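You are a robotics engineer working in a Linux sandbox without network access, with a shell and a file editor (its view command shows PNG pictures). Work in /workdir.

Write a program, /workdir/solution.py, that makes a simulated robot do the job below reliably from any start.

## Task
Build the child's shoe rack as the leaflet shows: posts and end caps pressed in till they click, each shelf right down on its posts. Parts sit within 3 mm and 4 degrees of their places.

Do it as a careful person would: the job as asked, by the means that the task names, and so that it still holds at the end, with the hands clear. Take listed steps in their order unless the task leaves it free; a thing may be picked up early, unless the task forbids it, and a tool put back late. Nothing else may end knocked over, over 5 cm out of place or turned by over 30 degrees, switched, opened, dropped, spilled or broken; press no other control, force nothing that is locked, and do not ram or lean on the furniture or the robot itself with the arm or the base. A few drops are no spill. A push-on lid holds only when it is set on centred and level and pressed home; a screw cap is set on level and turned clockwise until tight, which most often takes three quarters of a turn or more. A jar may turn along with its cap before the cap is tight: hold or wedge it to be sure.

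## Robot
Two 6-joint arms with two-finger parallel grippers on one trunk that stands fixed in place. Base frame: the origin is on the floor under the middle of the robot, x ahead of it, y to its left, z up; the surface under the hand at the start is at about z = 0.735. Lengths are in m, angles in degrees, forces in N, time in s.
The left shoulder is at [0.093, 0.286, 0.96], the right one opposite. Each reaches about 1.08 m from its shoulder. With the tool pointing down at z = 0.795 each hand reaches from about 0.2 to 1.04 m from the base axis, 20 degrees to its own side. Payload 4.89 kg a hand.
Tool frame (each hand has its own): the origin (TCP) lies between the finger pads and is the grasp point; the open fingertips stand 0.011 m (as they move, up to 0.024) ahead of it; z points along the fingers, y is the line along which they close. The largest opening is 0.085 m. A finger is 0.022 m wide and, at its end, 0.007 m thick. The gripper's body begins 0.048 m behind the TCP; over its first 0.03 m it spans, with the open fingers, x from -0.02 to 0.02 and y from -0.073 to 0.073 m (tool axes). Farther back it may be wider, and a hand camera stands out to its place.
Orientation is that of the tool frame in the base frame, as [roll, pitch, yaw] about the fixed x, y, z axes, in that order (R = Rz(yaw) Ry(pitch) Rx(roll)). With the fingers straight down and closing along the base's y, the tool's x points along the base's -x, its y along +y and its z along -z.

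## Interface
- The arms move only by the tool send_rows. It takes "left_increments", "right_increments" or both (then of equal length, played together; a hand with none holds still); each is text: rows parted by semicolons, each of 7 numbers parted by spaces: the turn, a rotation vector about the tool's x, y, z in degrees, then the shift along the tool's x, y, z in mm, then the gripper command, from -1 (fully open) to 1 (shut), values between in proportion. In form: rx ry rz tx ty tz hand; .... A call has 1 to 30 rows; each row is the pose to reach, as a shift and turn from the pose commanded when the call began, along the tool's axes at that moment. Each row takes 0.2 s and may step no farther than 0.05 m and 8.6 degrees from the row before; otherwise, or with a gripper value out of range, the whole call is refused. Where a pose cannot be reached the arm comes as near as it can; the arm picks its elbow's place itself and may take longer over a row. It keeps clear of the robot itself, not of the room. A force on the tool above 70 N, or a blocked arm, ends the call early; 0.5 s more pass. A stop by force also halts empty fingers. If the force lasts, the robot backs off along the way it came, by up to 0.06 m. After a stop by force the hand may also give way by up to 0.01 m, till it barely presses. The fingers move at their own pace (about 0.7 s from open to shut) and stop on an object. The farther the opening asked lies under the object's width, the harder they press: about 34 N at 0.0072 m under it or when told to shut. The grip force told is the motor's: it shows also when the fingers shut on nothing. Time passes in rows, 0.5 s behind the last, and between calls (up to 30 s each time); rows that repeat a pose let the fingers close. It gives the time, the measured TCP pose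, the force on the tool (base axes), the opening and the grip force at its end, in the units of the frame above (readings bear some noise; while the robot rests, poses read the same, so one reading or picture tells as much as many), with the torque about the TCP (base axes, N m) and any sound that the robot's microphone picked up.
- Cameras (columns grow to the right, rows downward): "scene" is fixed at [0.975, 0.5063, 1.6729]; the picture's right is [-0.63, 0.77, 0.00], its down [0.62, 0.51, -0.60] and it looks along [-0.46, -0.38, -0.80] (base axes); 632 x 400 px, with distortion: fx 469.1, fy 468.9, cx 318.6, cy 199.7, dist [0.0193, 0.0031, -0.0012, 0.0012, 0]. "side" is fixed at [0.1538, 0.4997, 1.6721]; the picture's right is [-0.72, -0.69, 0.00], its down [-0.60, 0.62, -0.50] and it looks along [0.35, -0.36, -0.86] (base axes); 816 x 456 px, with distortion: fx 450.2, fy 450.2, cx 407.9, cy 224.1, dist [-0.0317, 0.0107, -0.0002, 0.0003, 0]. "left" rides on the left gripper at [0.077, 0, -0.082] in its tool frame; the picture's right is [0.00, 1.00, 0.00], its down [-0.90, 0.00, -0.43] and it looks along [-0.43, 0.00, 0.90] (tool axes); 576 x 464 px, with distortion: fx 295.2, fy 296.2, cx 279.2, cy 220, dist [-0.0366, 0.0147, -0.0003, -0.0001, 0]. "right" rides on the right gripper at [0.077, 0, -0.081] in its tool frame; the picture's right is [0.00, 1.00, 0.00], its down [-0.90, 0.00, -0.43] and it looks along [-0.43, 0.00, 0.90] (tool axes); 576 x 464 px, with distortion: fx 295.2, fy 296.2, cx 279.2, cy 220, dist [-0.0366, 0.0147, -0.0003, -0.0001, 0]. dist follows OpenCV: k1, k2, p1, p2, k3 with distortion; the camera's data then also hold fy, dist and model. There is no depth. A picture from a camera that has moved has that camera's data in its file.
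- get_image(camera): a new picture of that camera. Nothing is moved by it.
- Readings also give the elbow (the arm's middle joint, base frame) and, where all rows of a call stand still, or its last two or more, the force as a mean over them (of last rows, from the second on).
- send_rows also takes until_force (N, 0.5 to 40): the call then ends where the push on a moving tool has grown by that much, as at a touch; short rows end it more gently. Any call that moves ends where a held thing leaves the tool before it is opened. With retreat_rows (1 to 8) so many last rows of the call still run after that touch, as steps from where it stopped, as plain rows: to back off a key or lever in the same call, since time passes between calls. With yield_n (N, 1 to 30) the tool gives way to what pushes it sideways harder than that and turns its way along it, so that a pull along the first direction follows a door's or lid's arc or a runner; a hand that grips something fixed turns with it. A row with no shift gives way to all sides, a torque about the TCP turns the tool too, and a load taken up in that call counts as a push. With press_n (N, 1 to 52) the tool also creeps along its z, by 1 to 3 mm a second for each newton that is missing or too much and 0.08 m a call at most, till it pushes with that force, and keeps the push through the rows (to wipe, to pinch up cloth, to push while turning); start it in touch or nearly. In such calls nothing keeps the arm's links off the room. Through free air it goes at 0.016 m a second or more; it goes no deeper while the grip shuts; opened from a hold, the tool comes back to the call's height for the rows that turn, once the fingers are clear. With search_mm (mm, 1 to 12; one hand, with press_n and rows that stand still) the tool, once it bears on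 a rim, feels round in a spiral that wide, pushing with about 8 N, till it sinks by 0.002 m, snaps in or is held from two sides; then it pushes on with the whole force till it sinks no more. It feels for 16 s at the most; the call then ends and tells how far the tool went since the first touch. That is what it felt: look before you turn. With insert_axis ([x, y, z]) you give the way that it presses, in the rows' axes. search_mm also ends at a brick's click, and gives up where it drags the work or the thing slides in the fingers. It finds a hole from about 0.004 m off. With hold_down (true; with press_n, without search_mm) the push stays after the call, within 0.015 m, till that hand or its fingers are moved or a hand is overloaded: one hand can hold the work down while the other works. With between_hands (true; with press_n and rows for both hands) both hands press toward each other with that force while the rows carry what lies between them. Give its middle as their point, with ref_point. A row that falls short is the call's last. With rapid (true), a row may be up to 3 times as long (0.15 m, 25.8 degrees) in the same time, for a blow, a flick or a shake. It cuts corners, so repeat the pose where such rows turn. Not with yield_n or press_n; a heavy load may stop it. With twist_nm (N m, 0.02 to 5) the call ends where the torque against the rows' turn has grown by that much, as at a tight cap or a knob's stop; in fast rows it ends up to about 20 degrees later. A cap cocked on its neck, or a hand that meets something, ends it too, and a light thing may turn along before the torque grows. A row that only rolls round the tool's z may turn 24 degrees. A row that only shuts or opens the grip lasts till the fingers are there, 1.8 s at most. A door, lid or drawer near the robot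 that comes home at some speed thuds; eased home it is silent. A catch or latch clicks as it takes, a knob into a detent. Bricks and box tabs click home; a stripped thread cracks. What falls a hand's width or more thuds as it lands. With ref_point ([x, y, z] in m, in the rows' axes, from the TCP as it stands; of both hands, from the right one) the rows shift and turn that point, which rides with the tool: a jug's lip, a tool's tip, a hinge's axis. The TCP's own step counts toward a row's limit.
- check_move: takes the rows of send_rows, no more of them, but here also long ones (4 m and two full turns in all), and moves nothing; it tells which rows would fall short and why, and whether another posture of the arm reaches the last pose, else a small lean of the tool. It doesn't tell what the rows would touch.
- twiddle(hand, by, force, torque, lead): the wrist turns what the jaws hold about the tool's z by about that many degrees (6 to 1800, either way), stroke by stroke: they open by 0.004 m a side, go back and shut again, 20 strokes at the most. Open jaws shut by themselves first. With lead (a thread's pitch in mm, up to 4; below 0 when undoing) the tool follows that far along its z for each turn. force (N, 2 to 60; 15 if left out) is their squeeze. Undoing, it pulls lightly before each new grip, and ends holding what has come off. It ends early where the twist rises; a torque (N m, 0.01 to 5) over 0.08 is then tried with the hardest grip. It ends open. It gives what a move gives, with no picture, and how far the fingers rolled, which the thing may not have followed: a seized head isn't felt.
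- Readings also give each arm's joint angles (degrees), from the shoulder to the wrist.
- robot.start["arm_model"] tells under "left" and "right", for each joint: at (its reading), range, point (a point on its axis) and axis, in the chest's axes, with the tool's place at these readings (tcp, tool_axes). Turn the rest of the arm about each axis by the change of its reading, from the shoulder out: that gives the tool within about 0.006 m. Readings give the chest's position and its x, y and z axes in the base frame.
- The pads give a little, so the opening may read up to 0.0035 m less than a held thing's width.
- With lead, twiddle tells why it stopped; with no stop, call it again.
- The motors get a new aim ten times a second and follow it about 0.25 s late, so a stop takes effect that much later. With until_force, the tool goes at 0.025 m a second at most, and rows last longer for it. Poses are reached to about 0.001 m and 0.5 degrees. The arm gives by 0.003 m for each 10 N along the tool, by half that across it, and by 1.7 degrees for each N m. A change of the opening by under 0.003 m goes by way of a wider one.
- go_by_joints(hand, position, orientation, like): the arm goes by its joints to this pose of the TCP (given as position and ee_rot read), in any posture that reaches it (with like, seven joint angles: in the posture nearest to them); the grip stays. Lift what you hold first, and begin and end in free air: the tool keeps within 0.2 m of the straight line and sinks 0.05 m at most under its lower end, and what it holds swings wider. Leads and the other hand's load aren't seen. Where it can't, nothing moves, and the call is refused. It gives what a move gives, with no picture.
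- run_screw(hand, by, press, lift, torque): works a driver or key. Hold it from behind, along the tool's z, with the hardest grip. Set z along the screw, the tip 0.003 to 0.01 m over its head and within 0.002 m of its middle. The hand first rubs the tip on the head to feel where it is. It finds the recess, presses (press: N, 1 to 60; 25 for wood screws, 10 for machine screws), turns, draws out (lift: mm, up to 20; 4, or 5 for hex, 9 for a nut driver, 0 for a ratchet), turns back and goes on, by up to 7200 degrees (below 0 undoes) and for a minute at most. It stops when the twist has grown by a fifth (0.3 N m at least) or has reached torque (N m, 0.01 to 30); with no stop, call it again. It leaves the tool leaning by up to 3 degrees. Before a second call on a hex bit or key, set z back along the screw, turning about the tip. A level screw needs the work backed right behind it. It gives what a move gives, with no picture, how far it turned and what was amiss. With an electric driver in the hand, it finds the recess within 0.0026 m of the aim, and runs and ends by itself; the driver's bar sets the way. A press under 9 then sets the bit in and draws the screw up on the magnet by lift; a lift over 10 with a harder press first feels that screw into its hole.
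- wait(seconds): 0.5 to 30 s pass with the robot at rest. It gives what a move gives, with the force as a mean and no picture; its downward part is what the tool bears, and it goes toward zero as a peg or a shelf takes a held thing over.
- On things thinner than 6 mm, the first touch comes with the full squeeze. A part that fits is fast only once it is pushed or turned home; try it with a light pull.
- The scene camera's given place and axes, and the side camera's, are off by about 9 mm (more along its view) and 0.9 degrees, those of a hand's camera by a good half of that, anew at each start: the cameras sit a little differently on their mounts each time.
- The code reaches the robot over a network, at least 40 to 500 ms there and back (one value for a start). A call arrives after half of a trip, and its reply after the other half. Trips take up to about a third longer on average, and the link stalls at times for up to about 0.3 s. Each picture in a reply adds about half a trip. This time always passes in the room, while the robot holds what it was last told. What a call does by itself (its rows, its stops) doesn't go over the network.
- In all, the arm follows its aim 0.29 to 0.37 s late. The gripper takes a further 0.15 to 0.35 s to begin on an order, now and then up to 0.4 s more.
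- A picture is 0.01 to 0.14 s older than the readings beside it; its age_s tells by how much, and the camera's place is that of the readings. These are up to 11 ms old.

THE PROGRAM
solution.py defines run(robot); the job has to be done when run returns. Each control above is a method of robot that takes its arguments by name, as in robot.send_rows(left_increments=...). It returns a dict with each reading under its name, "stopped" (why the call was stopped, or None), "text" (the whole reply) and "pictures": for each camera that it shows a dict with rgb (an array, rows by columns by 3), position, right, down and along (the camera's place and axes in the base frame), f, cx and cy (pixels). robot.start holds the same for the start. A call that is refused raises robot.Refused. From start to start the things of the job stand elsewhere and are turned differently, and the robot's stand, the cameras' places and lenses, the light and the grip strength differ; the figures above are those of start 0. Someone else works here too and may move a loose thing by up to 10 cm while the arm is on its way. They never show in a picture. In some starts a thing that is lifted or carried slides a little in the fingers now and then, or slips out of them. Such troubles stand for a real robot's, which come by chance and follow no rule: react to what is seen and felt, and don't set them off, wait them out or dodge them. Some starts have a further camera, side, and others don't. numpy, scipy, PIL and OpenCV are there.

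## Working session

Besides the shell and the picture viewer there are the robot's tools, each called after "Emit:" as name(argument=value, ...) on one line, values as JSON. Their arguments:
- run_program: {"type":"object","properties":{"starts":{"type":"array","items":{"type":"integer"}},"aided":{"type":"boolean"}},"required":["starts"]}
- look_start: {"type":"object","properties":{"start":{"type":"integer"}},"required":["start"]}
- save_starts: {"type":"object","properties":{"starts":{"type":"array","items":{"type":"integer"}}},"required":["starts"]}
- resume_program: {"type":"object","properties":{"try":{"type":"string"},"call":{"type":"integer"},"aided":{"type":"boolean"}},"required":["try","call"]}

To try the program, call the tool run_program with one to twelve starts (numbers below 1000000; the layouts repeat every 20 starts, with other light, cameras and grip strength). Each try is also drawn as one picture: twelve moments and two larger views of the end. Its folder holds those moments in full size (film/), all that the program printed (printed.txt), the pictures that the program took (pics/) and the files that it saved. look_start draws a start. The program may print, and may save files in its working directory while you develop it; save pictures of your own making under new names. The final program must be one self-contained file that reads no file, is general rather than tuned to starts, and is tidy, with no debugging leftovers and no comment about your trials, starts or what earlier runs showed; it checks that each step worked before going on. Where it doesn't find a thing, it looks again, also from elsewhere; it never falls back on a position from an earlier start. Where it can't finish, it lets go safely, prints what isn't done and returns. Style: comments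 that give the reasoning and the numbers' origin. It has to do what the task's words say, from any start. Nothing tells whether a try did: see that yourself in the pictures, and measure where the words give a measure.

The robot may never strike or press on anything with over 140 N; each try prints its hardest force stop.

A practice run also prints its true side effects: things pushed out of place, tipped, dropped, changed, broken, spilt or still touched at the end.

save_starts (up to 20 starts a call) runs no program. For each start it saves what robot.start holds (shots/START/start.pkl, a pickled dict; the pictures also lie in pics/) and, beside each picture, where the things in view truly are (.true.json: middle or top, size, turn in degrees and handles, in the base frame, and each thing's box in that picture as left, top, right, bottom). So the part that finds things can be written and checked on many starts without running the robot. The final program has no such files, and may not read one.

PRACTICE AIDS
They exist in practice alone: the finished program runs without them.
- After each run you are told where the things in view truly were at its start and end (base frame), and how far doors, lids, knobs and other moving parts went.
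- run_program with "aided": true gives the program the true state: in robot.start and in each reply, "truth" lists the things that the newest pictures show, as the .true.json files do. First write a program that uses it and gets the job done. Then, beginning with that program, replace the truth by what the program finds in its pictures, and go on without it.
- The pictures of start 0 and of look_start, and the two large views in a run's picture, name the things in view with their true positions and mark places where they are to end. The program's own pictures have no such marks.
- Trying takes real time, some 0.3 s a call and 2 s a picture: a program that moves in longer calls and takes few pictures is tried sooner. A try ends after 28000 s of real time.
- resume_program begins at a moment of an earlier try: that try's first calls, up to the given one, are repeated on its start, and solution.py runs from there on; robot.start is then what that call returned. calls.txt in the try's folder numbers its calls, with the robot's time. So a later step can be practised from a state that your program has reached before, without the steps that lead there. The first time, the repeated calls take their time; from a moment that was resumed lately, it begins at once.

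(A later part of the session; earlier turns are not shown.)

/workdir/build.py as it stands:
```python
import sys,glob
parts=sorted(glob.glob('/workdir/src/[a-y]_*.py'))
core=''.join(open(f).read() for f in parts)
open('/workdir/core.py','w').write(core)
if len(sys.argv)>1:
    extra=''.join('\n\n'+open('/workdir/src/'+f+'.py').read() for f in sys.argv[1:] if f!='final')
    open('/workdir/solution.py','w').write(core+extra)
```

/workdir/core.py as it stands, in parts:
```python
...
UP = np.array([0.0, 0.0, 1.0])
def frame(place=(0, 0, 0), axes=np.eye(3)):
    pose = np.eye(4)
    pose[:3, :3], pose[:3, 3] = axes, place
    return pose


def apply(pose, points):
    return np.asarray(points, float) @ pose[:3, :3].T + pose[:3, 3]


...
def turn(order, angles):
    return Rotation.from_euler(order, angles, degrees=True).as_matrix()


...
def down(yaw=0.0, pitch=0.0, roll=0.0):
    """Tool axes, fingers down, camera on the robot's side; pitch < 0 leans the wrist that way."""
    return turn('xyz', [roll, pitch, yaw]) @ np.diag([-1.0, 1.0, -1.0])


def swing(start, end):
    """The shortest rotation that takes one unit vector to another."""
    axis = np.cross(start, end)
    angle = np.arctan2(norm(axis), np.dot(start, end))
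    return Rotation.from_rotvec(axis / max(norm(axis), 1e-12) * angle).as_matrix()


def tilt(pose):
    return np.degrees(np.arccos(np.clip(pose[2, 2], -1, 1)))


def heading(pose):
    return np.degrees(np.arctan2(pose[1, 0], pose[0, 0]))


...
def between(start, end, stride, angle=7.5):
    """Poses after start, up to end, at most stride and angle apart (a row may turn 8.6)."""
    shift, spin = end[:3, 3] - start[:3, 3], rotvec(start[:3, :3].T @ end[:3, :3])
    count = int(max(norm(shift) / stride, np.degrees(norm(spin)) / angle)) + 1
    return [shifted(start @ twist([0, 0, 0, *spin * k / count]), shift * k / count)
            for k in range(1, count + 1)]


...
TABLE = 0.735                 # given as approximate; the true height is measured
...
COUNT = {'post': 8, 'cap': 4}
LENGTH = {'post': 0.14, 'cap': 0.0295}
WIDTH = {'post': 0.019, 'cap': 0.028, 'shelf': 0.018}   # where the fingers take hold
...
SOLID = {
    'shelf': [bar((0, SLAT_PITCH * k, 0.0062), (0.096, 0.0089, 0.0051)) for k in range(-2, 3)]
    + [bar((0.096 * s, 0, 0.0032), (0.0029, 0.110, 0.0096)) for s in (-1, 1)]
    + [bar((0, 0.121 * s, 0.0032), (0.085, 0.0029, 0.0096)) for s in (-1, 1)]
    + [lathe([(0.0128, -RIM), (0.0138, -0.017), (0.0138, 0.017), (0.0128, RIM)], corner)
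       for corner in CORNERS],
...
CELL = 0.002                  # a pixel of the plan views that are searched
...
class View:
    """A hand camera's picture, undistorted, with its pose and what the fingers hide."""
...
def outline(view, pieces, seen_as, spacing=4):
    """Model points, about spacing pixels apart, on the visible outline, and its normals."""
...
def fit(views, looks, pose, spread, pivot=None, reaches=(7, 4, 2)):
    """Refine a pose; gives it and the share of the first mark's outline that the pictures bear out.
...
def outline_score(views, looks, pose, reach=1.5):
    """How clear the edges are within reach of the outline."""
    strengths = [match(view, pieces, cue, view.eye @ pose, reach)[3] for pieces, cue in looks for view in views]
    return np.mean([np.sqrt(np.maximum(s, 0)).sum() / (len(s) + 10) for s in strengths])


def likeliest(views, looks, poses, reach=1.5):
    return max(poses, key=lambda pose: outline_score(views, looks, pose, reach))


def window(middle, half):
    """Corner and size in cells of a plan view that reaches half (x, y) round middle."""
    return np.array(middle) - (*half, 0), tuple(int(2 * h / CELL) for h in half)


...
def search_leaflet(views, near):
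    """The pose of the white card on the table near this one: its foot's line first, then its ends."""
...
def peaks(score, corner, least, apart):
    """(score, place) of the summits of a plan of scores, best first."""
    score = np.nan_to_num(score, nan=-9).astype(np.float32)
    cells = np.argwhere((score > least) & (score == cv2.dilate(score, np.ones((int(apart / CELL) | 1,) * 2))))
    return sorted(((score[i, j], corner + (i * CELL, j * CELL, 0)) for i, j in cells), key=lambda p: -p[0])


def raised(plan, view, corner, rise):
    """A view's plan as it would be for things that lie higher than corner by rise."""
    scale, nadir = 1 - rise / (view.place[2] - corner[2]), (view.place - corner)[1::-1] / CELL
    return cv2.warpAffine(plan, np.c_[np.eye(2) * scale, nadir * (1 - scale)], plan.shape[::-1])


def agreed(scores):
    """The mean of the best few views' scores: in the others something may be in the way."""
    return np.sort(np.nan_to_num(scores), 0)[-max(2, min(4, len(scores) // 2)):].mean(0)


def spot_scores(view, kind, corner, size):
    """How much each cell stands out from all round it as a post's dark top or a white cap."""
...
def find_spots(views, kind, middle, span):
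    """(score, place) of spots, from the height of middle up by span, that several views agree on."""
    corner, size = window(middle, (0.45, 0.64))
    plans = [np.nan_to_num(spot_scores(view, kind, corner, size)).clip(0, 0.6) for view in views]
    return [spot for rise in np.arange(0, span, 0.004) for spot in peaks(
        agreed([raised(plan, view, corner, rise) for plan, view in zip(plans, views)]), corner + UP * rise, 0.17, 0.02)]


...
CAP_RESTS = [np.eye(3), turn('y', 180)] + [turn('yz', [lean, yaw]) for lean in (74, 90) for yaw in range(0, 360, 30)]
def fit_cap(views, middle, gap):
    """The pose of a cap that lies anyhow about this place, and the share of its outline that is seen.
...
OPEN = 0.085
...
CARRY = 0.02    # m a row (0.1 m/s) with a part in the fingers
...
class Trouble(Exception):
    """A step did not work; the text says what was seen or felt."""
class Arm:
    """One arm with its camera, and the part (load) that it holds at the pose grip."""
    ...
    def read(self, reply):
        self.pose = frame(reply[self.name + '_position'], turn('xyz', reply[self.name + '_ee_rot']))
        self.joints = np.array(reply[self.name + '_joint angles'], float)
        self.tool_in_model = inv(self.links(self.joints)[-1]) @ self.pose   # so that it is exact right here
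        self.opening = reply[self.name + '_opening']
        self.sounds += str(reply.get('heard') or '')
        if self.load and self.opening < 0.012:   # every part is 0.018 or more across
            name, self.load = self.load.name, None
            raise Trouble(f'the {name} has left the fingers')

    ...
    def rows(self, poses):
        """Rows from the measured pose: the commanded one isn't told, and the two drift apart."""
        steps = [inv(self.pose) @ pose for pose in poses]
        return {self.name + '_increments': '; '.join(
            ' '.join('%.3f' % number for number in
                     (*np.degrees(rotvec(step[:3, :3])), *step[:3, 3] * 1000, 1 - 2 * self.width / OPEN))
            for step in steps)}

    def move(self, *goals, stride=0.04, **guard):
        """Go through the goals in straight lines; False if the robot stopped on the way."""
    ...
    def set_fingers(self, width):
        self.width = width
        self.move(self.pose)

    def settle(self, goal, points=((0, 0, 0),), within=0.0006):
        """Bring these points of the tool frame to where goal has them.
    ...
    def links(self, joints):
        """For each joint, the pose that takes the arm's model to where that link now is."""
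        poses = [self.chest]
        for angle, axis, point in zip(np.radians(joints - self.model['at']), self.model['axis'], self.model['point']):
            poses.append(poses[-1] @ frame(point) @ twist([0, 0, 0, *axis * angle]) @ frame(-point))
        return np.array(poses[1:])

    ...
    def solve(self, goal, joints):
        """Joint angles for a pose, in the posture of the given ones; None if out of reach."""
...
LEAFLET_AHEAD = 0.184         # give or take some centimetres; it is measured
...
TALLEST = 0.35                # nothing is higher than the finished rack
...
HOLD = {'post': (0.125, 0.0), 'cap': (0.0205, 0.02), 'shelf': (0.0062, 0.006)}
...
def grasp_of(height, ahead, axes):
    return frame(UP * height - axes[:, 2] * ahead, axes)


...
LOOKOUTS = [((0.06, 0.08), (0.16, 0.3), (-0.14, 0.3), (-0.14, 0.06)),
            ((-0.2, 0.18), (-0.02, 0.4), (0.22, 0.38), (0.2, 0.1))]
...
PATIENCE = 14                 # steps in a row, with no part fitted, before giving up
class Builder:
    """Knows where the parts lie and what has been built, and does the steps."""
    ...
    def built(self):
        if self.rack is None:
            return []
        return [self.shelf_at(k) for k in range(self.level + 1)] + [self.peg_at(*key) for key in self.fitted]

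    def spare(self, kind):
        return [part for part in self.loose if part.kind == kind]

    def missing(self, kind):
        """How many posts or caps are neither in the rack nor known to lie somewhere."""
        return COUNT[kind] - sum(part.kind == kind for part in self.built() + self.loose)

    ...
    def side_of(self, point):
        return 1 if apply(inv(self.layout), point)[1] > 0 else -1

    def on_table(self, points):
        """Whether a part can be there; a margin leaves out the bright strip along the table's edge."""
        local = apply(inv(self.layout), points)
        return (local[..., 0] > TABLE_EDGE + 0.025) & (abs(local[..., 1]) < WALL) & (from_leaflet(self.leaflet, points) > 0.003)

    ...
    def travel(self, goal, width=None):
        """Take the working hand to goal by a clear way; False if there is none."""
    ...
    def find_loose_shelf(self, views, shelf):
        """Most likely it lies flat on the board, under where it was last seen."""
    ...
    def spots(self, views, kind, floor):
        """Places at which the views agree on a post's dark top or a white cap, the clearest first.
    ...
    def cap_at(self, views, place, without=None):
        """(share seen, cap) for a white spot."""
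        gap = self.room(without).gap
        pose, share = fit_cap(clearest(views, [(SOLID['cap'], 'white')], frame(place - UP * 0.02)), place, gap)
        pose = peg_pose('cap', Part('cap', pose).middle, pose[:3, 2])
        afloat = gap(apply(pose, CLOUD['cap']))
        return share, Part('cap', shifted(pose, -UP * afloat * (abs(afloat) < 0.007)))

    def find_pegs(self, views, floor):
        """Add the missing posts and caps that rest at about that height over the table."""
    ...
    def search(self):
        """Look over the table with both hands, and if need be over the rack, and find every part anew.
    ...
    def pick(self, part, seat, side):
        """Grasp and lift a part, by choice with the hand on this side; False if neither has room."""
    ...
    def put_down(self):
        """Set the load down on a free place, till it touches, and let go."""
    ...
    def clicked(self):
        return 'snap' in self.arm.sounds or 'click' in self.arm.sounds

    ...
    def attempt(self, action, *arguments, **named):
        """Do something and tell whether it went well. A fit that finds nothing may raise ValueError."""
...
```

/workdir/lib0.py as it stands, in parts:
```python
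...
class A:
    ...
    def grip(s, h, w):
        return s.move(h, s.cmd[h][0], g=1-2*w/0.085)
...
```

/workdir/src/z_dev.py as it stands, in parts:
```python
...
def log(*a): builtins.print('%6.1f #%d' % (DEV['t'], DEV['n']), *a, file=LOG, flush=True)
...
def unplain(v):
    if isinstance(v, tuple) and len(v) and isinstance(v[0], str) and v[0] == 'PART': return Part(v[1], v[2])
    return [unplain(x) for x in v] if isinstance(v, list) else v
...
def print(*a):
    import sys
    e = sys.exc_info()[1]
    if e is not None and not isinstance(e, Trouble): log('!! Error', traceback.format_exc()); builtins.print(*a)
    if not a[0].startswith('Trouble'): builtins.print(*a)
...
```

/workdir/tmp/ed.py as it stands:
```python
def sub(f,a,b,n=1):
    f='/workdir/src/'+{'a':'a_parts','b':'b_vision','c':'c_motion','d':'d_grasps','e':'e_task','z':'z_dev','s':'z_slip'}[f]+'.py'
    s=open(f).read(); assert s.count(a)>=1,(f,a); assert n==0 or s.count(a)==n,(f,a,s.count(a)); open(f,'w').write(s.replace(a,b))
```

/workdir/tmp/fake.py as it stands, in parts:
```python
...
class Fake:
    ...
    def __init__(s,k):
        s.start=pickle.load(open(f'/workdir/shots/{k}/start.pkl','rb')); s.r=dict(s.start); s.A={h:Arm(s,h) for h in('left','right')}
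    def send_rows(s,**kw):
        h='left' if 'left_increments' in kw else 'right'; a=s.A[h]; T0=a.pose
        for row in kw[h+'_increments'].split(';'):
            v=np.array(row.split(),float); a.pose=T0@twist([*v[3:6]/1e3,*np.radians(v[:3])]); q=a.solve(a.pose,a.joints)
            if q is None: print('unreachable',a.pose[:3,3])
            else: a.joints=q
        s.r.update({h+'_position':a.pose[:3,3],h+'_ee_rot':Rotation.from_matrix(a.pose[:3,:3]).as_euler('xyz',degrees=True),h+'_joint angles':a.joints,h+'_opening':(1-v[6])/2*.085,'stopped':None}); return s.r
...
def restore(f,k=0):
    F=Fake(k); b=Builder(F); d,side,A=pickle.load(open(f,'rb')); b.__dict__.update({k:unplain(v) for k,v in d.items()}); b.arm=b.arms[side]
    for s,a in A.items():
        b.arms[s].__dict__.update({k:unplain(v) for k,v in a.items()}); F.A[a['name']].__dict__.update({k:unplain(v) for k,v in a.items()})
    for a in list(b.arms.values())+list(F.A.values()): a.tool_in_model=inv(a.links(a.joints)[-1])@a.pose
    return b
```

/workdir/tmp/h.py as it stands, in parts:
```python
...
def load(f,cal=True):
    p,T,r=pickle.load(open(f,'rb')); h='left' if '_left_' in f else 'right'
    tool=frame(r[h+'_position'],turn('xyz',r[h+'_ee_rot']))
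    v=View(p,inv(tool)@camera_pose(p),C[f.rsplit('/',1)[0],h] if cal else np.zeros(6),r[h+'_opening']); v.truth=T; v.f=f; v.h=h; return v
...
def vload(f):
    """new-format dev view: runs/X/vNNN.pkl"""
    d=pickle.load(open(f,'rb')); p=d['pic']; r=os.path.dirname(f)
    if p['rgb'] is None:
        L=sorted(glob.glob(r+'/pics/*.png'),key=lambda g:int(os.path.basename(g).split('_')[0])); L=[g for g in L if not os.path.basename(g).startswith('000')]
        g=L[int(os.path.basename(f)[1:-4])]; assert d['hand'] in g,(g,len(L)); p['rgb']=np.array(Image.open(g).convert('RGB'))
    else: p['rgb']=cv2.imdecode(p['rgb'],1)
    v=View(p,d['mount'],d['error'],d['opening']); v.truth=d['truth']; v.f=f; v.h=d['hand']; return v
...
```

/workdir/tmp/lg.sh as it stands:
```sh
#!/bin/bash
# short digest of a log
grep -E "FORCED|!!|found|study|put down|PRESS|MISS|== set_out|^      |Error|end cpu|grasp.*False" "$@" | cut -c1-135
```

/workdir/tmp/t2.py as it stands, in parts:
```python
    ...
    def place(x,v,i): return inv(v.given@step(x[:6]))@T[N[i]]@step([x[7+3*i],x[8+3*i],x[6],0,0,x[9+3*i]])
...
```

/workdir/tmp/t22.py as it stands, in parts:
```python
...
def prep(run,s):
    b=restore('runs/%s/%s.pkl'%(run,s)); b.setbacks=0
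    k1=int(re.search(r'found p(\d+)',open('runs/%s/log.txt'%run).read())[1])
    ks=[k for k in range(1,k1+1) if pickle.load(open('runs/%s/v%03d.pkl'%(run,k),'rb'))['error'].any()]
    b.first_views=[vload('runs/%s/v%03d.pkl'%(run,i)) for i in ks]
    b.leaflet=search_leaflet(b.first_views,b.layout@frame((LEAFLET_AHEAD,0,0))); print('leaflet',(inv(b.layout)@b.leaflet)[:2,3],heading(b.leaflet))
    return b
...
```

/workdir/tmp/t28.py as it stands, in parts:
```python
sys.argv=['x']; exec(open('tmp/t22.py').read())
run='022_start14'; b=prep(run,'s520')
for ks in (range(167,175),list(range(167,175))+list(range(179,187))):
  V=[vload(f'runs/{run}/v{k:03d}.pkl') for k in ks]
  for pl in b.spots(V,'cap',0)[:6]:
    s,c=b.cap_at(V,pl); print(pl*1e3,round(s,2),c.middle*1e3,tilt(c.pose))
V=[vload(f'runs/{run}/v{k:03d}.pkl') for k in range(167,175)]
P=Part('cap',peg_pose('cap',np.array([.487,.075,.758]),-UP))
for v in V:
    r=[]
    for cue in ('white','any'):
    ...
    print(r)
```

View /workdir/tmp/a.png

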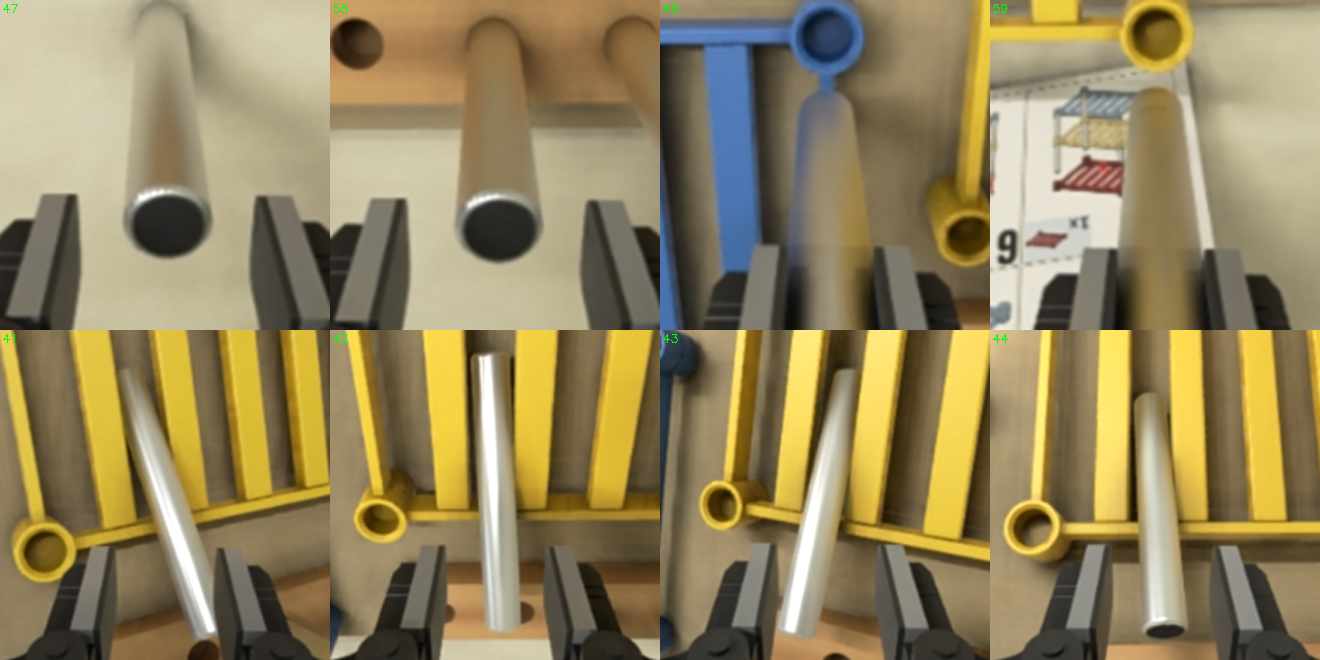

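```bash
cd /workdir && cat > solution.py <<'EOF'
import numpy as np
def run(robot):
    def go(rows, **k):
        r = robot.send_rows(left_increments=rows, **k)
        print(rows[:24], np.round(np.array(r['left_position'])*1e3,1), r['left_force'], r['left_wrist_torque'], r.get('heard'), (r['stopped'] or '')[:20]); return r
    def w():
        r = robot.wait(seconds=1.5); print('  wait', r['left_force'], r.get('heard'))
    w()
    go('0 0 0 0 0 -3 1; 0 0 0 0 0 -5 1'); w()
    go('0 0 0 0 0 -3 1; 0 0 0 0 0 -5 1'); w(); w()
    go('; '.join('0 0 0 0 0 %d 1' % z for z in (3, 6, 9, 12, 15)), until_force=15); w()
    go('; '.join('0 0 %d 0 0 0 1' % z for z in range(8, 100, 8)))
    go('; '.join('0 0 0 0 0 %d 1' % z for z in (3, 6, 9, 12, 15)), until_force=15); w()
EOF
```

```text
(no output)
```

Emit:
resume_program(try="022_start14", call=157)

```text
start 14: the program ran to its end; ended at 285 s after 11 calls; force stops 0; side effects: rack low post2 is still touched; picture: runs/023_start14/film.png
truly, at the start (base frame, m): blue rack shelf middle [0.607, 0.047, 0.761], turned -89.0 degrees; yellow rack shelf middle [0.497, 0.348, 0.761], turned -89.0 degrees; red rack shelf middle [0.506, -0.257, 0.761], turned -89.0 degrees; steel post middle [0.674, 0.411, 0.817], turned -89.0 degrees; steel post middle [0.675, 0.359, 0.817], turned -89.0 degrees; steel post middle [0.676, 0.307, 0.817], turned -89.0 degrees; steel post middle [0.677, 0.255, 0.817], turned -89.0 degrees; steel post middle [0.683, -0.159, 0.817], turned -89.0 degrees; steel post middle [0.684, -0.211, 0.817], turned -89.0 degrees; steel post middle [0.684, -0.263, 0.817], turned -89.0 degrees; steel post middle [0.685, -0.315, 0.817], turned -89.0 degrees; end cap middle [0.412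, 0.154, 0.758], turned 1.0 degrees; end cap middle [0.431, 0.074, 0.758], turned -89.0 degrees; end cap middle [0.432, 0.014, 0.758], turned -89.0 degrees; end cap middle [0.45, -0.082, 0.758], turned -146.0 degrees; post block middle [0.675, 0.333, 0.754], turned -89.0 degrees
truly, at the end (base frame, m): blue rack shelf middle [0.606, 0.047, 0.761], turned -89.0 degrees; yellow rack shelf middle [0.497, 0.349, 0.761], turned -89.0 degrees; red rack shelf middle [0.506, -0.257, 0.761], turned -89.0 degrees; steel post middle [0.674, 0.411, 0.817], turned -89.0 degrees; steel post middle [0.675, 0.359, 0.817], turned -89.0 degrees; steel post middle [0.51, 0.166, 0.833], turned -178.0 degrees; steel post middle [0.701, 0.169, 0.833], turned -89.0 degrees; steel post middle [0.704, -0.073, 0.833], turned -89.0 degrees; steel post middle [0.512, -0.075, 0.833], turned -89.0 degrees; steel post middle [0.684, -0.263, 0.817], turned -89.0 degrees; steel post middle [0.685, -0.315, 0.817], turned -89.0 degrees; end cap middle [0.412, 0.154, 0.758], turned 1.0 degrees; end cap middle [0.431, 0.074, 0.758], turned -89.0 degrees; end cap middle [0.432, 0.014, 0.758], turned -89.0 degrees; end cap middle [0.45, -0.082, 0.758], turned -146.0 degrees; beige work board middle [0.552, 0.046, 0.739], turned -89.0 degrees
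  wait [0.6, 1.0, 0.7] None
0 0 0 0 0 -3 1; 0 0 0 0  [508.8 166.4 892. ] [0.4, 0.9, -0.3] [0.0, -0.06, 0.03] None 
  wait [0.7, 0.4, -0.6] None
0 0 0 0 0 -3 1; 0 0 0 0  [508.7 166.3 897.7] [-0.5, 0.6, -0.3] [0.0, 0.01, 0.01] None 
  wait [-0.3, 0.9, -0.2] None
  wait [0.0, -0.3, 0.2] None
0 0 0 0 0 3 1; 0 0 0 0 0 [508.8 166.8 887.2] [-0.7, 0.9, 12.4] [0.03, 0.0, 0.0] None 
  wait [0.1, 0.0, 12.0] None
0 0 8 0 0 0 1; 0 0 16 0  [509.2 166.7 887.2] [-1.5, -0.8, 10.7] [-0.11, 0.1, 0.03] None 
0 0 0 0 0 3 1; 0 0 0 0 0 [509.5 165.9 877.3] [-1.7, 0.6, 21.9] [0.04, 0.25, -0.05] None 
  wait [-2.1, 0.6, 21.3] None
```

```bash
cd /workdir && cat > tmp/t30.py <<'EOF'
from fake import *
F=Fake(0); b=Builder(F)
for s,a in b.arms.items():
    print(a.model['range'].T)
    for x in (.35,.45,.55):
      for z in (.44,):
        for back in (0,.06):
          start=frame((x,.36*s,TABLE+.45),down()); q=a.solve(start,a.joints)
          goal=frame((x,s*(.055+back),TABLE+z),down(0,0,-90*s))
          for p in between(start,goal,.025):
            if q is not None: q=a.solve(p,q)
          print(s,x,z,back,q)
EOF
tmp/r tmp/t30.py
```

```text
[[-170.  -95.    0.    2.  -66. -170. -175.]
 [ 170.  112.    0.  164.  273.  170.  175.]]
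1 0.35 0.44 0 [ -2.19 -12.64   0.   117.38  14.04   2.2  -90.7 ]
1 0.35 0.44 0.06 [-14.63 -15.78   0.   119.66  13.62  14.57 -90.25]
1 0.45 0.44 0 [ -1.56   1.17   0.   105.02  16.79   1.55 -89.39]
1 0.45 0.44 0.06 [-10.67  -0.64   0.   106.97  16.33  10.68 -90.  ]
1 0.55 0.44 0 [ -1.28  14.21   0.    90.1   15.86   1.28 -88.45]
1 0.55 0.44 0.06 [ -8.43  13.08   0.    91.59  14.62   8.43 -90.05]
[[-170.  -95.    0.    2.  -66. -170. -175.]
 [ 170.  112.    0.  164.  273.  170.  175.]]
-1 0.35 0.44 0 [ -2.15 -12.6    0.   117.34  14.12   2.15 -90.62]
-1 0.35 0.44 0.06 [-14.58 -15.73   0.   119.62  13.67  14.51 -90.23]
-1 0.45 0.44 0 [ -1.49   1.04   0.   105.12  17.52   1.48 -88.64]
-1 0.45 0.44 0.06 [-10.64  -0.59   0.   106.93  16.38  10.65 -89.97]
-1 0.55 0.44 0 [ -1.24  14.04   0.    90.29  16.81   1.24 -87.53]
-1 0.55 0.44 0.06 [ -8.4   13.12   0.    91.55  14.66   8.41 -90.01]
```

```bash
cd /workdir && cat > tmp/t30.py <<'EOF'
from fake import *
F=Fake(0); b=Builder(F)
for s,a in b.arms.items():
  for x0 in (.35,.55):
    for x in (.45,):
        for back in (0,.06):
          start=frame((x0,.36*s,TABLE+.45),down()); q=a.solve(start,a.joints); m=0
          goal=frame((x,0,TABLE+.44),down(35,0,-90*s))@frame((0,0,-.055-back))
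          for p in between(start,goal,.025):
            if q is not None:
                q0=q; q=a.solve(p,q); m=max(m,abs(q-q0).max()) if q is not None else -1
          print(s,x0,back,q,round(m))
EOF
tmp/r tmp/t30.py
```

```text
1 0.35 0 [ 10.47   1.18   0.   141.22 232.46  45.46  90.08] 32
1 0.35 0.06 [ -2.02  -8.82   0.   150.01 231.19  32.97  90.  ] 45
1 0.55 0 [ 10.46   1.14   0.   141.21 232.35  45.45  89.99] 25
1 0.55 0.06 [ -2.01  -8.82   0.   150.   231.19  32.97  90.  ] 36
-1 0.35 0 [  4.33  25.97   0.    73.92   9.9   30.67 -90.  ] 12
-1 0.35 0.06 [ -0.61  28.95   0.    69.43   8.39  35.61 -90.  ] 11
-1 0.55 0 [  4.33  25.97   0.    73.92   9.9   30.67 -90.  ] 13
-1 0.55 0.06 [ -0.61  28.95   0.    69.43   8.39  35.61 -90.  ] 11
```

```bash
cd /workdir && cat > tmp/t30.py <<'EOF'
from fake import *
F=Fake(0); b=Builder(F)
for s,a in b.arms.items():
  for x,yaw in ((.5,40),(.55,40),(.55,50)):
        for back in (0,.06):
          start=frame((.45,.36*s,TABLE+.45),down()); q=a.solve(start,a.joints); m=0
          goal=frame((x,0,TABLE+.44),down(yaw,0,-90*s))@frame((0,0,-.055-back))
          via=frame(goal[:3,3]+UP*.1+(0,.1*s,0),down(yaw))
          for p in between(start,via,.025)+between(via,goal,.025):
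            if q is not None:
                q0=q; q=a.solve(p,q); m=max(m,abs(q-q0).max()) if q is not None else -1
          print(s,x,yaw,back,q,round(m))
EOF
tmp/r tmp/t30.py
```

```text
1 0.5 40 0 [ 12.52   5.78   0.   136.09 231.89  52.51  90.02] 19
1 0.5 40 0.06 [  3.34  -2.85   0.   145.19 232.4   43.3   90.08] 23
1 0.55 40 0 [ 10.65  10.91   0.   129.66 230.58  50.64  90.01] 18
1 0.55 40 0.06 [  2.72   3.63   0.   138.59 232.27  42.7   90.05] 21
1 0.55 50 0 [ 18.51  10.04   0.   130.8  230.85  68.5   90.01] 16
1 0.55 50 0.06 [ 13.68   2.13   0.   140.19 232.32  63.67  90.01] 18
-1 0.5 40 0 [  5.26  36.85   0.    56.85   3.71  34.75 -90.  ] 10
-1 0.5 40 0.06 [  1.08  41.27   0.    49.42   0.7   38.92 -90.  ] 9
-1 0.55 40 0 [  4.88  45.55   0.    41.95  -2.49  35.13 -90.  ] 11
-1 0.55 40 0.06 [  1.01  51.69   0.    30.8   -7.51  39.   -90.  ] 10
-1 0.55 50 0 None -1
-1 0.55 50 0.06 None -1
```

```bash
cd /workdir && cat > tmp/e9.py <<'EOF'
from ed import sub
# one microphone for both arms
sub('c','''    def __init__(self, robot, name):
        self.robot, self.name, self.side = robot, name, 1 if name == 'left' else -1
        self.width, self.load, self.grip, self.sounds = OPEN, None, None, \'\'
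''','''    def __init__(self, robot, name, sounds):
        self.robot, self.name, self.side = robot, name, 1 if name == 'left' else -1
        self.width, self.load, self.grip, self.sounds = OPEN, None, None, sounds
''')
sub('c',"self.sounds += str(reply.get('heard') or '')","self.sounds.append(str(reply.get('heard')))",2)
sub('e','''        self.arms = {1: Arm(robot, 'left'), -1: Arm(robot, 'right')}
''','''        self.sounds = []                      # what was heard since the last peg was fitted
        self.arms = {1: Arm(robot, 'left', self.sounds), -1: Arm(robot, 'right', self.sounds)}
''')
sub('e','''        arm = self.arm
        arm.sounds = \'\'
''','''        arm = self.arm
''')
sub('e',"        arm.sounds = ''\n","")
sub('e',"        self.arm.sounds = ''\n","")
sub('e',"return 'snap' in self.arm.sounds or 'click' in self.arm.sounds","return any('snap' in sound or 'click' in sound for sound in self.sounds)")
sub('e','''            if not self.clicked() and abs(short) > 0.0025:
                raise Trouble(f'a {part.name} stands {short * 1000:.0f} mm proud and has not clicked')
        self.loose.remove(part)
''','''            if not self.clicked() and part.kind == 'post' and abs(short) < 0.004:
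                return self.turn_over(part)
            if not self.clicked():
                raise Trouble(f'a {part.name} stands {short * 1000:.0f} mm proud and has not clicked')
        self.sounds.clear()
        self.loose.remove(part)
''')
sub('e','''    def in_block(self, part):''','''    def turn_over(self, post):
        """Draw a post from its socket, pass it to the other hand by its foot, and stand it on a free place.

        Its ends look alike, but only one of them clicks in; after a fall it may be the wrong way up.
        """
        if not self.pick(post, post.pose, self.side_of(post.middle)):
            raise Trouble('there is no room to grasp the post')
        giver, taker = self.arm, self.arms[-self.arm.side]
        grasp = grasp_of(*HOLD['post'], down())
        # The post lies level above the rack, 40 degrees off the line of the shoulders: along that
        # line the wrists would be singular. Each hand comes and goes pointing down, on its own side.
        meeting = frame((0.5, 0, TABLE + TALLEST + 0.09))
        hold = {arm: meeting @ frame(axes=down(40, 0, -90 * arm.side)) @ frame(-UP * (HOLD['post'][0] - LENGTH['post'] / 2))
                for arm in (giver, taker)}
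        before = {arm: pose @ frame(-UP * 0.06) for arm, pose in hold.items()}
        above = {arm: frame(pose[:3, 3] + (0, 0.1 * arm.side, 0.1), down(40)) for arm, pose in before.items()}
        if not self.travel(above[giver] @ inv(giver.grip @ grasp_of(*HOLD['post'], turn('z', -heading(giver.pose @ giver.grip)) @ down(heading(giver.pose) + 180)))):
            raise Trouble('there is no clear way for the post')
        giver.move(hold[giver], stride=CARRY)
        giver.settle(hold[giver], within=0.001)
        taker.width = 0.05
        taker.move(above[taker], before[taker])
        taker.settle(before[taker], within=0.001)
        if taker.move(hold[taker], stride=0.005, until_force=10):
            taker.set_fingers(0)
        taken = abs(taker.opening - WIDTH['post']) < 0.003
        leaver = giver if taken else taker
        leaver.load = None
        leaver.set_fingers(0.05)
        leaver.move(before[leaver], above[leaver])
        if not taken:
            raise Trouble('the other hand did not get hold of the post')
        self.attempt(self.park)
        self.arm, taker.load, taker.grip = taker, post, inv(grasp)
        taker.move(above[taker], stride=CARRY)
        post.pose = taker.pose @ taker.grip
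        self.put_down()

    def in_block(self, part):''')
# the giver may hold it aslant: aim with the post, not with the hand
sub('e','''        if not self.travel(above[giver] @ inv(giver.grip @ grasp_of(*HOLD['post'], turn('z', -heading(giver.pose @ giver.grip)) @ down(heading(giver.pose) + 180)))):
            raise Trouble('there is no clear way for the post')
        giver.move(hold[giver], stride=CARRY)
        giver.settle(hold[giver], within=0.001)
''','''        aslant = frame(axes=swing(-giver.grip[:3, 2], UP))   # from a hand in line with the post to the giver
        if not self.travel(above[giver] @ aslant):
            raise Trouble('there is no clear way for the post')
        giver.move(hold[giver] @ aslant, stride=CARRY)
        giver.settle(hold[giver] @ aslant, within=0.001)
''')
sub('b','''    for rests in (CAP_RESTS[:1], CAP_RESTS[1:2], CAP_RESTS[2:]):
        pose = likeliest(views, looks, [frame(middle - axes[:, 2] * 0.018 + UP * rise, axes)
                                        for axes in rests for rise in (-0.006, 0)], 3)''','''    for rests, lowest in ((CAP_RESTS[:1], 0.007), (CAP_RESTS[1:2], 0.019), (CAP_RESTS[2:], 0.007)):
        pose = likeliest(views, looks, [frame(middle - axes[:, 2] * 0.018 - UP * lower, axes)
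                                        for axes in rests for lower in np.arange(0, lowest, 0.006)], 3)''')
sub('e','''    def find_pegs(self, views, floor):
        """Add the missing posts and caps that rest at about that height over the table."""''','''    def find_pegs(self, views, floor, doubt=0.0):
        """Add the missing posts and caps that rest at about that height over the table.

        doubt lowers the bar; a close look will tell.
        """''')
sub('e',"else []), 0.4)","else []), 0.4 - doubt / 2)")
sub('e',"for place in self.spots(views, 'cap', floor)], 0.58)","for place in self.spots(views, 'cap', floor)], 0.58 - doubt)")
sub('e','''        views = []
        for lookouts in LOOKOUTS:
            for side''','''        views = []
        aside = turn('z', 137 * self.setbacks)[:, 0] * 0.035 * (self.setbacks > 1)   # the same views would tell the same
        for lookouts in LOOKOUTS:
            for side''')
sub('e',"apply(self.layout, (x, y * side, 0)), 0.52)","apply(self.layout, aside + (x, y * side, 0)), 0.52)")
sub('e','''            if not any(map(self.missing, COUNT)):
                break
        return views''','''            if not any(map(self.missing, COUNT)):
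                return views
        if self.first_views:
            self.find_pegs(views, 0, 0.26)
        return views''')
sub('e',"PATIENCE = 14                 # steps in a row, with no part fitted, before giving up","PATIENCE = 8                  # steps in a row, with no part fitted, before giving up; twice that while they go well")
sub('e',"self.setbacks < PATIENCE:","self.setbacks < PATIENCE * (1 + sure):")
sub('z',"b.arm.sounds,","'snap' * b.clicked(),")
sub('z',"b.arm.sounds))","'snap' * b.clicked()))")
sub('z',"'set_out', 'search')","'set_out', 'search', 'turn_over')")
sub('z',"if k != 'robot'}","if k not in ('robot', 'sounds')}")
sub('z',"('robot', 'arms', 'arm', 'first_views')","('robot', 'arms', 'arm', 'first_views', 'sounds')")
EOF
tmp/r tmp/e9.py; sed -i 's/Arm(s,h)/Arm(s,h,[])/; s/for k,v in a.items()}); F/for k,v in a.items() if k!="sounds"}); F/; s/for k,v in a.items()})$/for k,v in a.items() if k!="sounds"})/' tmp/fake.py; sed -i 's/== set_out/== set_out|== turn/' tmp/lg.sh; python3 build.py z_dev; tmp/r tmp/t28.py | head -5; ls src tmp | tr '\n' ' '; grep -l "robot.start\b" tmp/*resume* 2>/dev/null
```

```text
leaflet [ 0.19 -0.07] 9.958969021533083
[487.52  75.5  774.89] 0.38 [490.25  77.78 773.98] 72.42700070235564
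[487.52  57.5  798.89] 0.27 [489.56  54.94 797.85] 0.0
[761.52 -56.5  746.89] 0.21 [761.58 -61.32 749.64] 0.0
[487.52  75.5  774.89] 0.63 [486.8   74.15 757.64] 180.0
src: a_parts.py b_vision.py c_motion.py d_grasps.py e_task.py z_dev.py z_drop.py z_slip.py  tmp: a.png b.png cal_left.npy cal_right.npy cals.pkl col.py d_task_old.py e1.py e2.py e3.py e4.py e5.py e6.py e7.py e8.py e9.py ed.py fake.py geo.py h.py held.pkl lg.sh p.txt r scenes0.png scenes1.png show.py sol_018.py t1.py t10.py t11.py t12.py t13.py t14.py t15.py t16.py t17.py t18.py t19.py t2.py t20.py t21.py t22.py t23.py t24.py t25.py t26.py t27.py t28.py t29.py t3.py t30.py t4.py t5.py t6.py t7.py t8.py t9.py v0.py 
```

```bash
cd /workdir && cat tmp/t11.py; grep -c . runs/016_start2/log.txt; for f in runs/0{19,20,22}_*/log.txt; do grep -c found $f; done | tr '\n' ' '
```

```text
from t9 import *
for k in (2,3,5,6,8):
    b,V,T=survey(k); b.first_views=[vload('runs/016_start%d/v%03d.pkl'%(k,j)) for j in range(30) if True][:0]
    r='runs/016_start%d'%k; n=int([l for l in open(r+'/log.txt') if 'drop' in l][0].split()[1][1:])
    F=[vload(f) for f in sorted(glob.glob(r+'/v0[01]*.pkl'))]; b.first_views=[v for v in F[1:] if v.place[2]>1.2]; t=time.time()
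    b.loose=b.spare('shelf')
    for s in b.loose: b.find_loose_shelf(V,s)
    b.mistakes=[]; b.add_best(b.standing_posts(V)+b.fallen_posts(V),.4); b.add_best([b.cap_at(V,p) for p in b.spots(V,'cap',.02)],.58)
    print(k,len(b.first_views),'t %.1f'%(time.time()-t),b.missing('post'),b.missing('cap'))
    for p in b.loose:
        tt=min([t for t in T if {'post':'steel'}.get(p.name,p.name) in t['name']],key=lambda t:norm(p.middle-t['centre'])); e=(p.middle-tt['centre'])*1e3
        out=''
        if p.fallen:
            L=b.loose
            if p.kind=='cap': b.loose=b.spare('cap')
            t=time.time(); b.use(b.side_of(p.middle)); g=b.plan_grasp(p,None); out=(g is not None and (int(180-tilt(p.pose@g)),int(180.5-tilt(g)),g[:3,3]*1e3),'%.1f s'%(time.time()-t))
            b.loose=L
        if p.fallen or norm(e)>3: print('  ',p.name,e.round(),'%d/%d'%(tilt(p.pose),tt['tilt']),apply(inv(b.layout),p.middle),out)
134
5 9 2 2 7 7 14 15 24 17 6 31 19 
```

```bash
cd /workdir && cat > tmp/e10.py <<'EOF'
from ed import sub
sub('b','''    """(score, place) of spots, from the height of middle up by span, that several views agree on."""
    corner, size = window(middle, (0.45, 0.64))
    plans = [np.nan_to_num(spot_scores(view, kind, corner, size)).clip(0, 0.6) for view in views]
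    return [spot for rise in np.arange(0, span, 0.004) for spot in peaks(
        agreed([raised(plan, view, corner, rise) for plan, view in zip(plans, views)]), corner + UP * rise, 0.17, 0.02)]


def clearest(views, looks, pose, count=4):
    """The views that bear out the most of an outline."""
    return sorted(views, key=lambda view: -outline_score([view], looks, pose, 2))[:count]
''','''    """Spots, from the height of middle up by span, that several views agree on.

    Gives (score, place, the four views that show it best) for each, the clearest first.
    """
    corner, size = window(middle, (0.45, 0.64))
    plans, spots = [np.nan_to_num(spot_scores(view, kind, corner, size)) for view in views], []
    for rise in np.arange(0, span, 0.004):
        scores = np.array([raised(plan, view, corner, rise) for plan, view in zip(plans, views)])
        for score, place in peaks(agreed(scores.clip(0, 0.6)), corner + UP * rise, 0.17, 0.02):
            row, column, _ = np.rint((place - corner) / CELL).astype(int)
            spots.append((score, place, [views[k] for k in np.argsort(-scores[:, row, column])[:4]]))
    return sorted(spots, key=lambda spot: -spot[0])
''')
sub('e','''        """Places at which the views agree on a post's dark top or a white cap, the clearest first.
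''','''        """(best views, place) for the spots that may be a post's dark top or a white cap.
''')
sub('e','''        places = []
        for _, place in sorted(find_spots(views, kind, apply(self.layout, UP * lowest), 0.056), key=lambda spot: -spot[0]):
            if self.on_table(place) and all(norm((place - other) * (1, 1, 0.3)) > 0.016 for other in places):
                places.append(place)
        return places[:30]''','''        spots = []
        for _, place, best in find_spots(views, kind, apply(self.layout, UP * lowest), 0.056):
            if self.on_table(place) and all(norm((place - other) * (1, 1, 0.3)) > 0.016 for _, other in spots):
                spots.append((best, place))
        return spots[:30]''')
sub('e',"for top in self.spots(views, 'post', floor):","for best, top in self.spots(views, 'post', floor):")
sub('e',"fit(clearest(views, looks, pose), looks","fit(best, looks")
sub('e',"fit_cap(clearest(views, [(SOLID['cap'], 'white')], frame(place - UP * 0.02)), place, gap)","fit_cap(views, place, gap)")
sub('e',"[self.cap_at(views, place) for place in self.spots(views, 'cap', floor)]","[self.cap_at(*spot) for spot in self.spots(views, 'cap', floor)]")
EOF
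cp core.py tmp/core_old.py; tmp/r tmp/e10.py; python3 build.py z_dev
cat > tmp/reg.py <<'EOF'
# replay the detection of the first search after each drop (and the first one); prints misses / false finds
from fake import *
import re
runs=sys.argv[1:]
def views(run,ks): return [vload('runs/%s/v%03d.pkl'%(run,k)) for k in ks]
for run in runs:
    L=open('runs/%s/log.txt'%run).read().split('\n'); N={k:pickle.load(open('runs/%s/v%03d.pkl'%(run,k),'rb')) for k in range(len(glob.glob('runs/%s/v*.pkl'%run)))}
    k1=int(re.search(r'found p(\d+)','\n'.join(L))[1]); first=views(run,[k for k in range(1,k1+1) if N[k]['error'].any()]); todo=[]; drop=False
    for l in L:
        if 'FORCED' in l or 'left the fingers' in l: drop=True
        if '== search' in l and drop: todo.append(int(re.search(r'#(\d+)',l)[1])); drop=False
    leaflet=None
    for n in [int(re.search(r'#(\d+) +found','\n'.join(L))[1])]+todo:
        b=restore('runs/%s/s%03d.pkl'%(run,n)); b.mistakes=[]; b.first_views=first; t=time.time()
        if leaflet is None: leaflet=search_leaflet(first,b.layout@frame((LEAFLET_AHEAD,0,0))); V=first; b.first_views=[]
        else: V=views(run,[k for k in N if N[k]['n']>n][:8])
        b.leaflet=leaflet; b.loose=b.spare('shelf')
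        try:
            for s in b.loose: b.find_loose_shelf(V,s)
        except Trouble as e: print(e)
        b.find_pegs(V,0); T=[]
        for v in V:
            T+=[t_ for t_ in v.truth or [] if ('steel' in t_['name'] or 'cap' in t_['name']) and all(norm(np.subtract(t_['centre'],u['centre']))>.008 for u in T)]
        out=[]
        for p in b.loose:
            if p.kind=='shelf': continue
            u=min([u for u in T if ('cap' in u['name'])==(p.kind=='cap')],key=lambda u:norm(p.middle-u['centre'])); e=norm(p.middle-u['centre'])*1e3
            if e>4 or p.fallen or 12<u['tilt']<168: out.append('%s e%d t%d/%d'%(p.kind,e,tilt(p.pose),u['tilt']))
        for u in T:
            if min(norm(p.middle-u['centre']) for p in b.loose+b.built())>.02: out.append('MISSED %s %s t%d'%(u['name'],(apply(inv(b.layout),u['centre'])*1e3).round(),u['tilt']))
        print(run,n,'L%d'%b.level,b.missing('post'),b.missing('cap'),'%ds'%(time.time()-t),out,flush=True)
EOF
(tmp/r tmp/reg.py $(ls runs | grep -E "^019") > tmp/o1.txt 2>&1 &  tmp/r tmp/reg.py $(ls runs | grep -E "^02[02]") > tmp/o2.txt 2>&1; wait); cat tmp/o1.txt tmp/o2.txt | cut -c1-200
```

```text
019_start1 42 L0 0 0 9s []
019_start1 133 L0 0 1 10s ['MISSED end cap [-175.   90.   23.] t0']
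019_start1 283 L1 0 0 3s []
019_start1 333 L1 0 1 3s ['MISSED end cap [-175.   30.   23.] t0']
019_start1 381 L1 0 0 4s []
019_start10 42 L0 0 0 9s []
019_start10 160 L0 0 0 4s []
019_start10 284 L1 0 0 3s []
019_start12 42 L0 0 0 9s []
019_start12 131 L0 0 0 13s []
019_start13 42 L0 0 0 9s []
019_start13 137 L0 0 0 14s []
019_start14 42 L0 0 0 9s []
019_start14 132 L0 0 2 9s ['MISSED end cap [-194.  110.   23.] t0', 'MISSED end cap [-176.   29.   23.] t0']
019_start4 59 L0 0 0 18s ['cap e7 t0/0']
019_start4 164 L0 0 0 9s []
020_start10 42 L0 0 0 9s []
020_start10 60 L0 0 0 8s ['post e6 t0/0']
020_start10 90 L0 0 0 9s ['post e1 t89/90']
020_start10 359 L0 0 0 4s []
020_start10 703 L0 0 0 4s []
020_start10 820 L0 0 0 8s []
020_start10 894 L0 0 0 4s []
020_start10 1021 L0 0 0 4s []
020_start10 1116 L0 0 0 4s []
020_start10 2003 L0 0 0 4s []
020_start10 2165 L0 0 0 8s []
020_start10 2316 L0 0 0 4s []
020_start10 2598 L0 0 0 4s []
020_start10 2714 L0 0 0 4s []
020_start12 42 L0 0 0 9s []
020_start12 57 L0 0 0 12s ['post e5 t80/104']
020_start12 294 L2 0 1 3s ['MISSED end cap [ -10. -108.  324.] t12']
020_start12 340 L2 0 2 3s ['MISSED end cap [-54. -62. 336.] t52', 'MISSED end cap [ -10. -108.  324.] t12']
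020_start14 42 L0 0 0 9s []
020_start14 54 L0 0 0 4s []
020_start14 84 L0 0 0 4s []
020_start14 186 L0 0 0 9s []
020_start2 54 L0 0 0 9s []
020_start2 145 L0 0 0 8s []
020_start2 175 L0 0 0 8s []
020_start2 482 L2 0 1 2s ['MISSED end cap [  18. -121.  343.] t0']
020_start2 527 L2 0 2 2s ['MISSED end cap [-45. -62. 325.] t0', 'MISSED end cap [  18. -121.  343.] t0']
020_start3 42 L0 0 0 9s []
020_start3 56 L0 0 0 9s ['post e2 t76/104']
020_start3 106 L0 0 0 7s []
020_start3 308 L1 0 0 3s []
020_start3 360 L2 0 0 2s []
020_start3 389 L2 0 0 2s []
020_start4 59 L0 0 0 18s []
020_start4 109 L0 0 0 8s ['cap e7 t0/0']
020_start4 142 L0 0 0 8s ['post e1 t82/95', 'cap e7 t0/0']
022_start14 42 L0 0 0 9s []
022_start14 105 L0 0 0 10s ['post e3 t67/113']
022_start14 238 L1 0 0 4s []
022_start14 305 L1 0 0 3s []
022_start14 358 L2 0 1 2s ['MISSED end cap [-120.   30.   23.] t180']
022_start14 436 L2 0 1 2s ['MISSED end cap [-120.   30.   23.] t180']
```

```bash
cd /workdir && cat > tmp/mkres.py <<'EOF'
# tmp/r tmp/mkres.py RUN N [sure] -> src/z_resume.py ; then build z_dev z_resume and resume at call N
from h import *
import re,base64,zlib
run,n=sys.argv[1],int(sys.argv[2]); sure=len(sys.argv)>3
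state=pickle.load(open('runs/%s/s%03d.pkl'%(run,n),'rb'))
src=run
k1=int(re.search(r'found p(\d+)',open('runs/%s/log.txt'%run).read())[1]); F=[]
L=sorted([g for g in glob.glob('runs/%s/pics/*.png'%run) if not os.path.basename(g).startswith('000')],key=lambda g:int(os.path.basename(g).split('_')[0]))
for k in range(1,k1+1):
    d=pickle.load(open('runs/%s/v%03d.pkl'%(run,k),'rb'))
    if d['error'].any():
        d['truth']=None; d['pic']['rgb']=cv2.imencode('.jpg',np.array(Image.open(L[k]).convert('RGB')),[1,92])[1].tobytes(); F.append(d)
blob=base64.b64encode(zlib.compress(pickle.dumps((state,F))))
open('src/z_resume.py','w').write('''import base64, zlib
_init2 = Builder.__init__
def init2(self, robot):
    (d, side, A), F = pickle.loads(zlib.decompress(base64.b64decode(BLOB)))
    now = dict(robot.start); robot.start = dict(pickle.loads(zlib.decompress(base64.b64decode(START))))
    _init2(self, robot); self.__dict__.update({k: unplain(v) for k, v in d.items()}); self.arm = self.arms[side]; DEV['n'] = %d
    for s, a in A.items():
        self.arms[s].__dict__.update({k: unplain(v) for k, v in a.items() if k != 'sounds'})
        self.arms[s].tool_in_model = inv(self.arms[s].links(self.arms[s].joints)[-1]) @ self.arms[s].pose
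    for f in F: f['pic']['rgb'] = cv2.imdecode(np.frombuffer(f['pic']['rgb'], np.uint8), 1)
    self.first_views = [View(f['pic'], f['mount'], f['error'], f['opening']) for f in F]; self.setbacks = 0
    if %r:
        _search, _clear = self.search, self.stand_clear
        def once(): self.search, self.stand_clear = _search, _clear
        self.search, self.stand_clear = once, lambda: None
Builder.__init__ = init2
BLOB = %r
START = %r
'''%(n,sure,blob,base64.b64encode(zlib.compress(pickle.dumps({k:({h:{a:b for a,b in v[h].items() if a!='rgb'} for h in ('left','right')} if k=='pictures' else v) for k,v in pickle.load(open('shots/0/start.pkl','rb')).items()})))))
EOF
tmp/r tmp/mkres.py 022_start14 142 sure; cat > src/z_stop.py <<'EOF'
_step = Builder.step
def step(self):
    DEV['steps'] = DEV.get('steps', 0) + 1
    if DEV['steps'] > STEPS: self.setbacks = 99; return
    _step(self)
Builder.step = step
STEPS = 2
EOF
python3 build.py z_dev z_resume z_stop; ls -la solution.py
```

```text
-rw-r--r-- 1 agent agent 633796 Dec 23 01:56 solution.py
```

Emit:
resume_program(try="022_start14", call=142, aided=true)

```text
start 14: the program ran to its end; ended at 238 s after 0 calls; force stops 0; side effects: none; picture: runs/024_start14/film.png
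truly, at the start (base frame, m): blue rack shelf middle [0.607, 0.047, 0.761], turned -89.0 degrees; yellow rack shelf middle [0.497, 0.348, 0.761], turned -89.0 degrees; red rack shelf middle [0.506, -0.257, 0.761], turned -89.0 degrees; steel post middle [0.674, 0.411, 0.817], turned -89.0 degrees; steel post middle [0.675, 0.359, 0.817], turned -89.0 degrees; steel post middle [0.676, 0.307, 0.817], turned -89.0 degrees; steel post middle [0.677, 0.255, 0.817], turned -89.0 degrees; steel post middle [0.683, -0.159, 0.817], turned -89.0 degrees; steel post middle [0.684, -0.211, 0.817], turned -89.0 degrees; steel post middle [0.684, -0.263, 0.817], turned -89.0 degrees; steel post middle [0.685, -0.315, 0.817], turned -89.0 degrees; end cap middle [0.412, 0.154, 0.758], turned 1.0 degrees; end cap middle [0.431, 0.074, 0.758], turned -89.0 degrees; end cap middle [0.432, 0.014, 0.758], turned -89.0 degrees; end cap middle [0.45, -0.082, 0.758], turned -146.0 degrees; post block middle [0.675, 0.333, 0.754], turned -89.0 degrees
truly, at the end (base frame, m): blue rack shelf middle [0.606, 0.047, 0.761], turned -89.0 degrees; yellow rack shelf middle [0.497, 0.349, 0.761], turned -89.0 degrees; red rack shelf middle [0.506, -0.257, 0.761], turned -89.0 degrees; steel post middle [0.674, 0.411, 0.817], turned -89.0 degrees; steel post middle [0.675, 0.359, 0.817], turned -89.0 degrees; steel post middle [0.758, 0.341, 0.805], turned -84.0 degrees; steel post middle [0.701, 0.169, 0.833], turned -89.0 degrees; steel post middle [0.704, -0.073, 0.833], turned -89.0 degrees; steel post middle [0.512, -0.075, 0.833], turned -89.0 degrees; steel post middle [0.684, -0.263, 0.817], turned -89.0 degrees; steel post middle [0.685, -0.315, 0.817], turned -89.0 degrees;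 end cap middle [0.412, 0.154, 0.758], turned 1.0 degrees; end cap middle [0.431, 0.074, 0.758], turned -89.0 degrees; end cap middle [0.432, 0.014, 0.758], turned -89.0 degrees; end cap middle [0.45, -0.082, 0.758], turned -146.0 degrees; post block middle [0.675, 0.333, 0.754], turned -89.0 degrees
ckle.PicklingError: Can't pickle <class '<run_path>.Builder'>: import of module '<run_path>' failed
```

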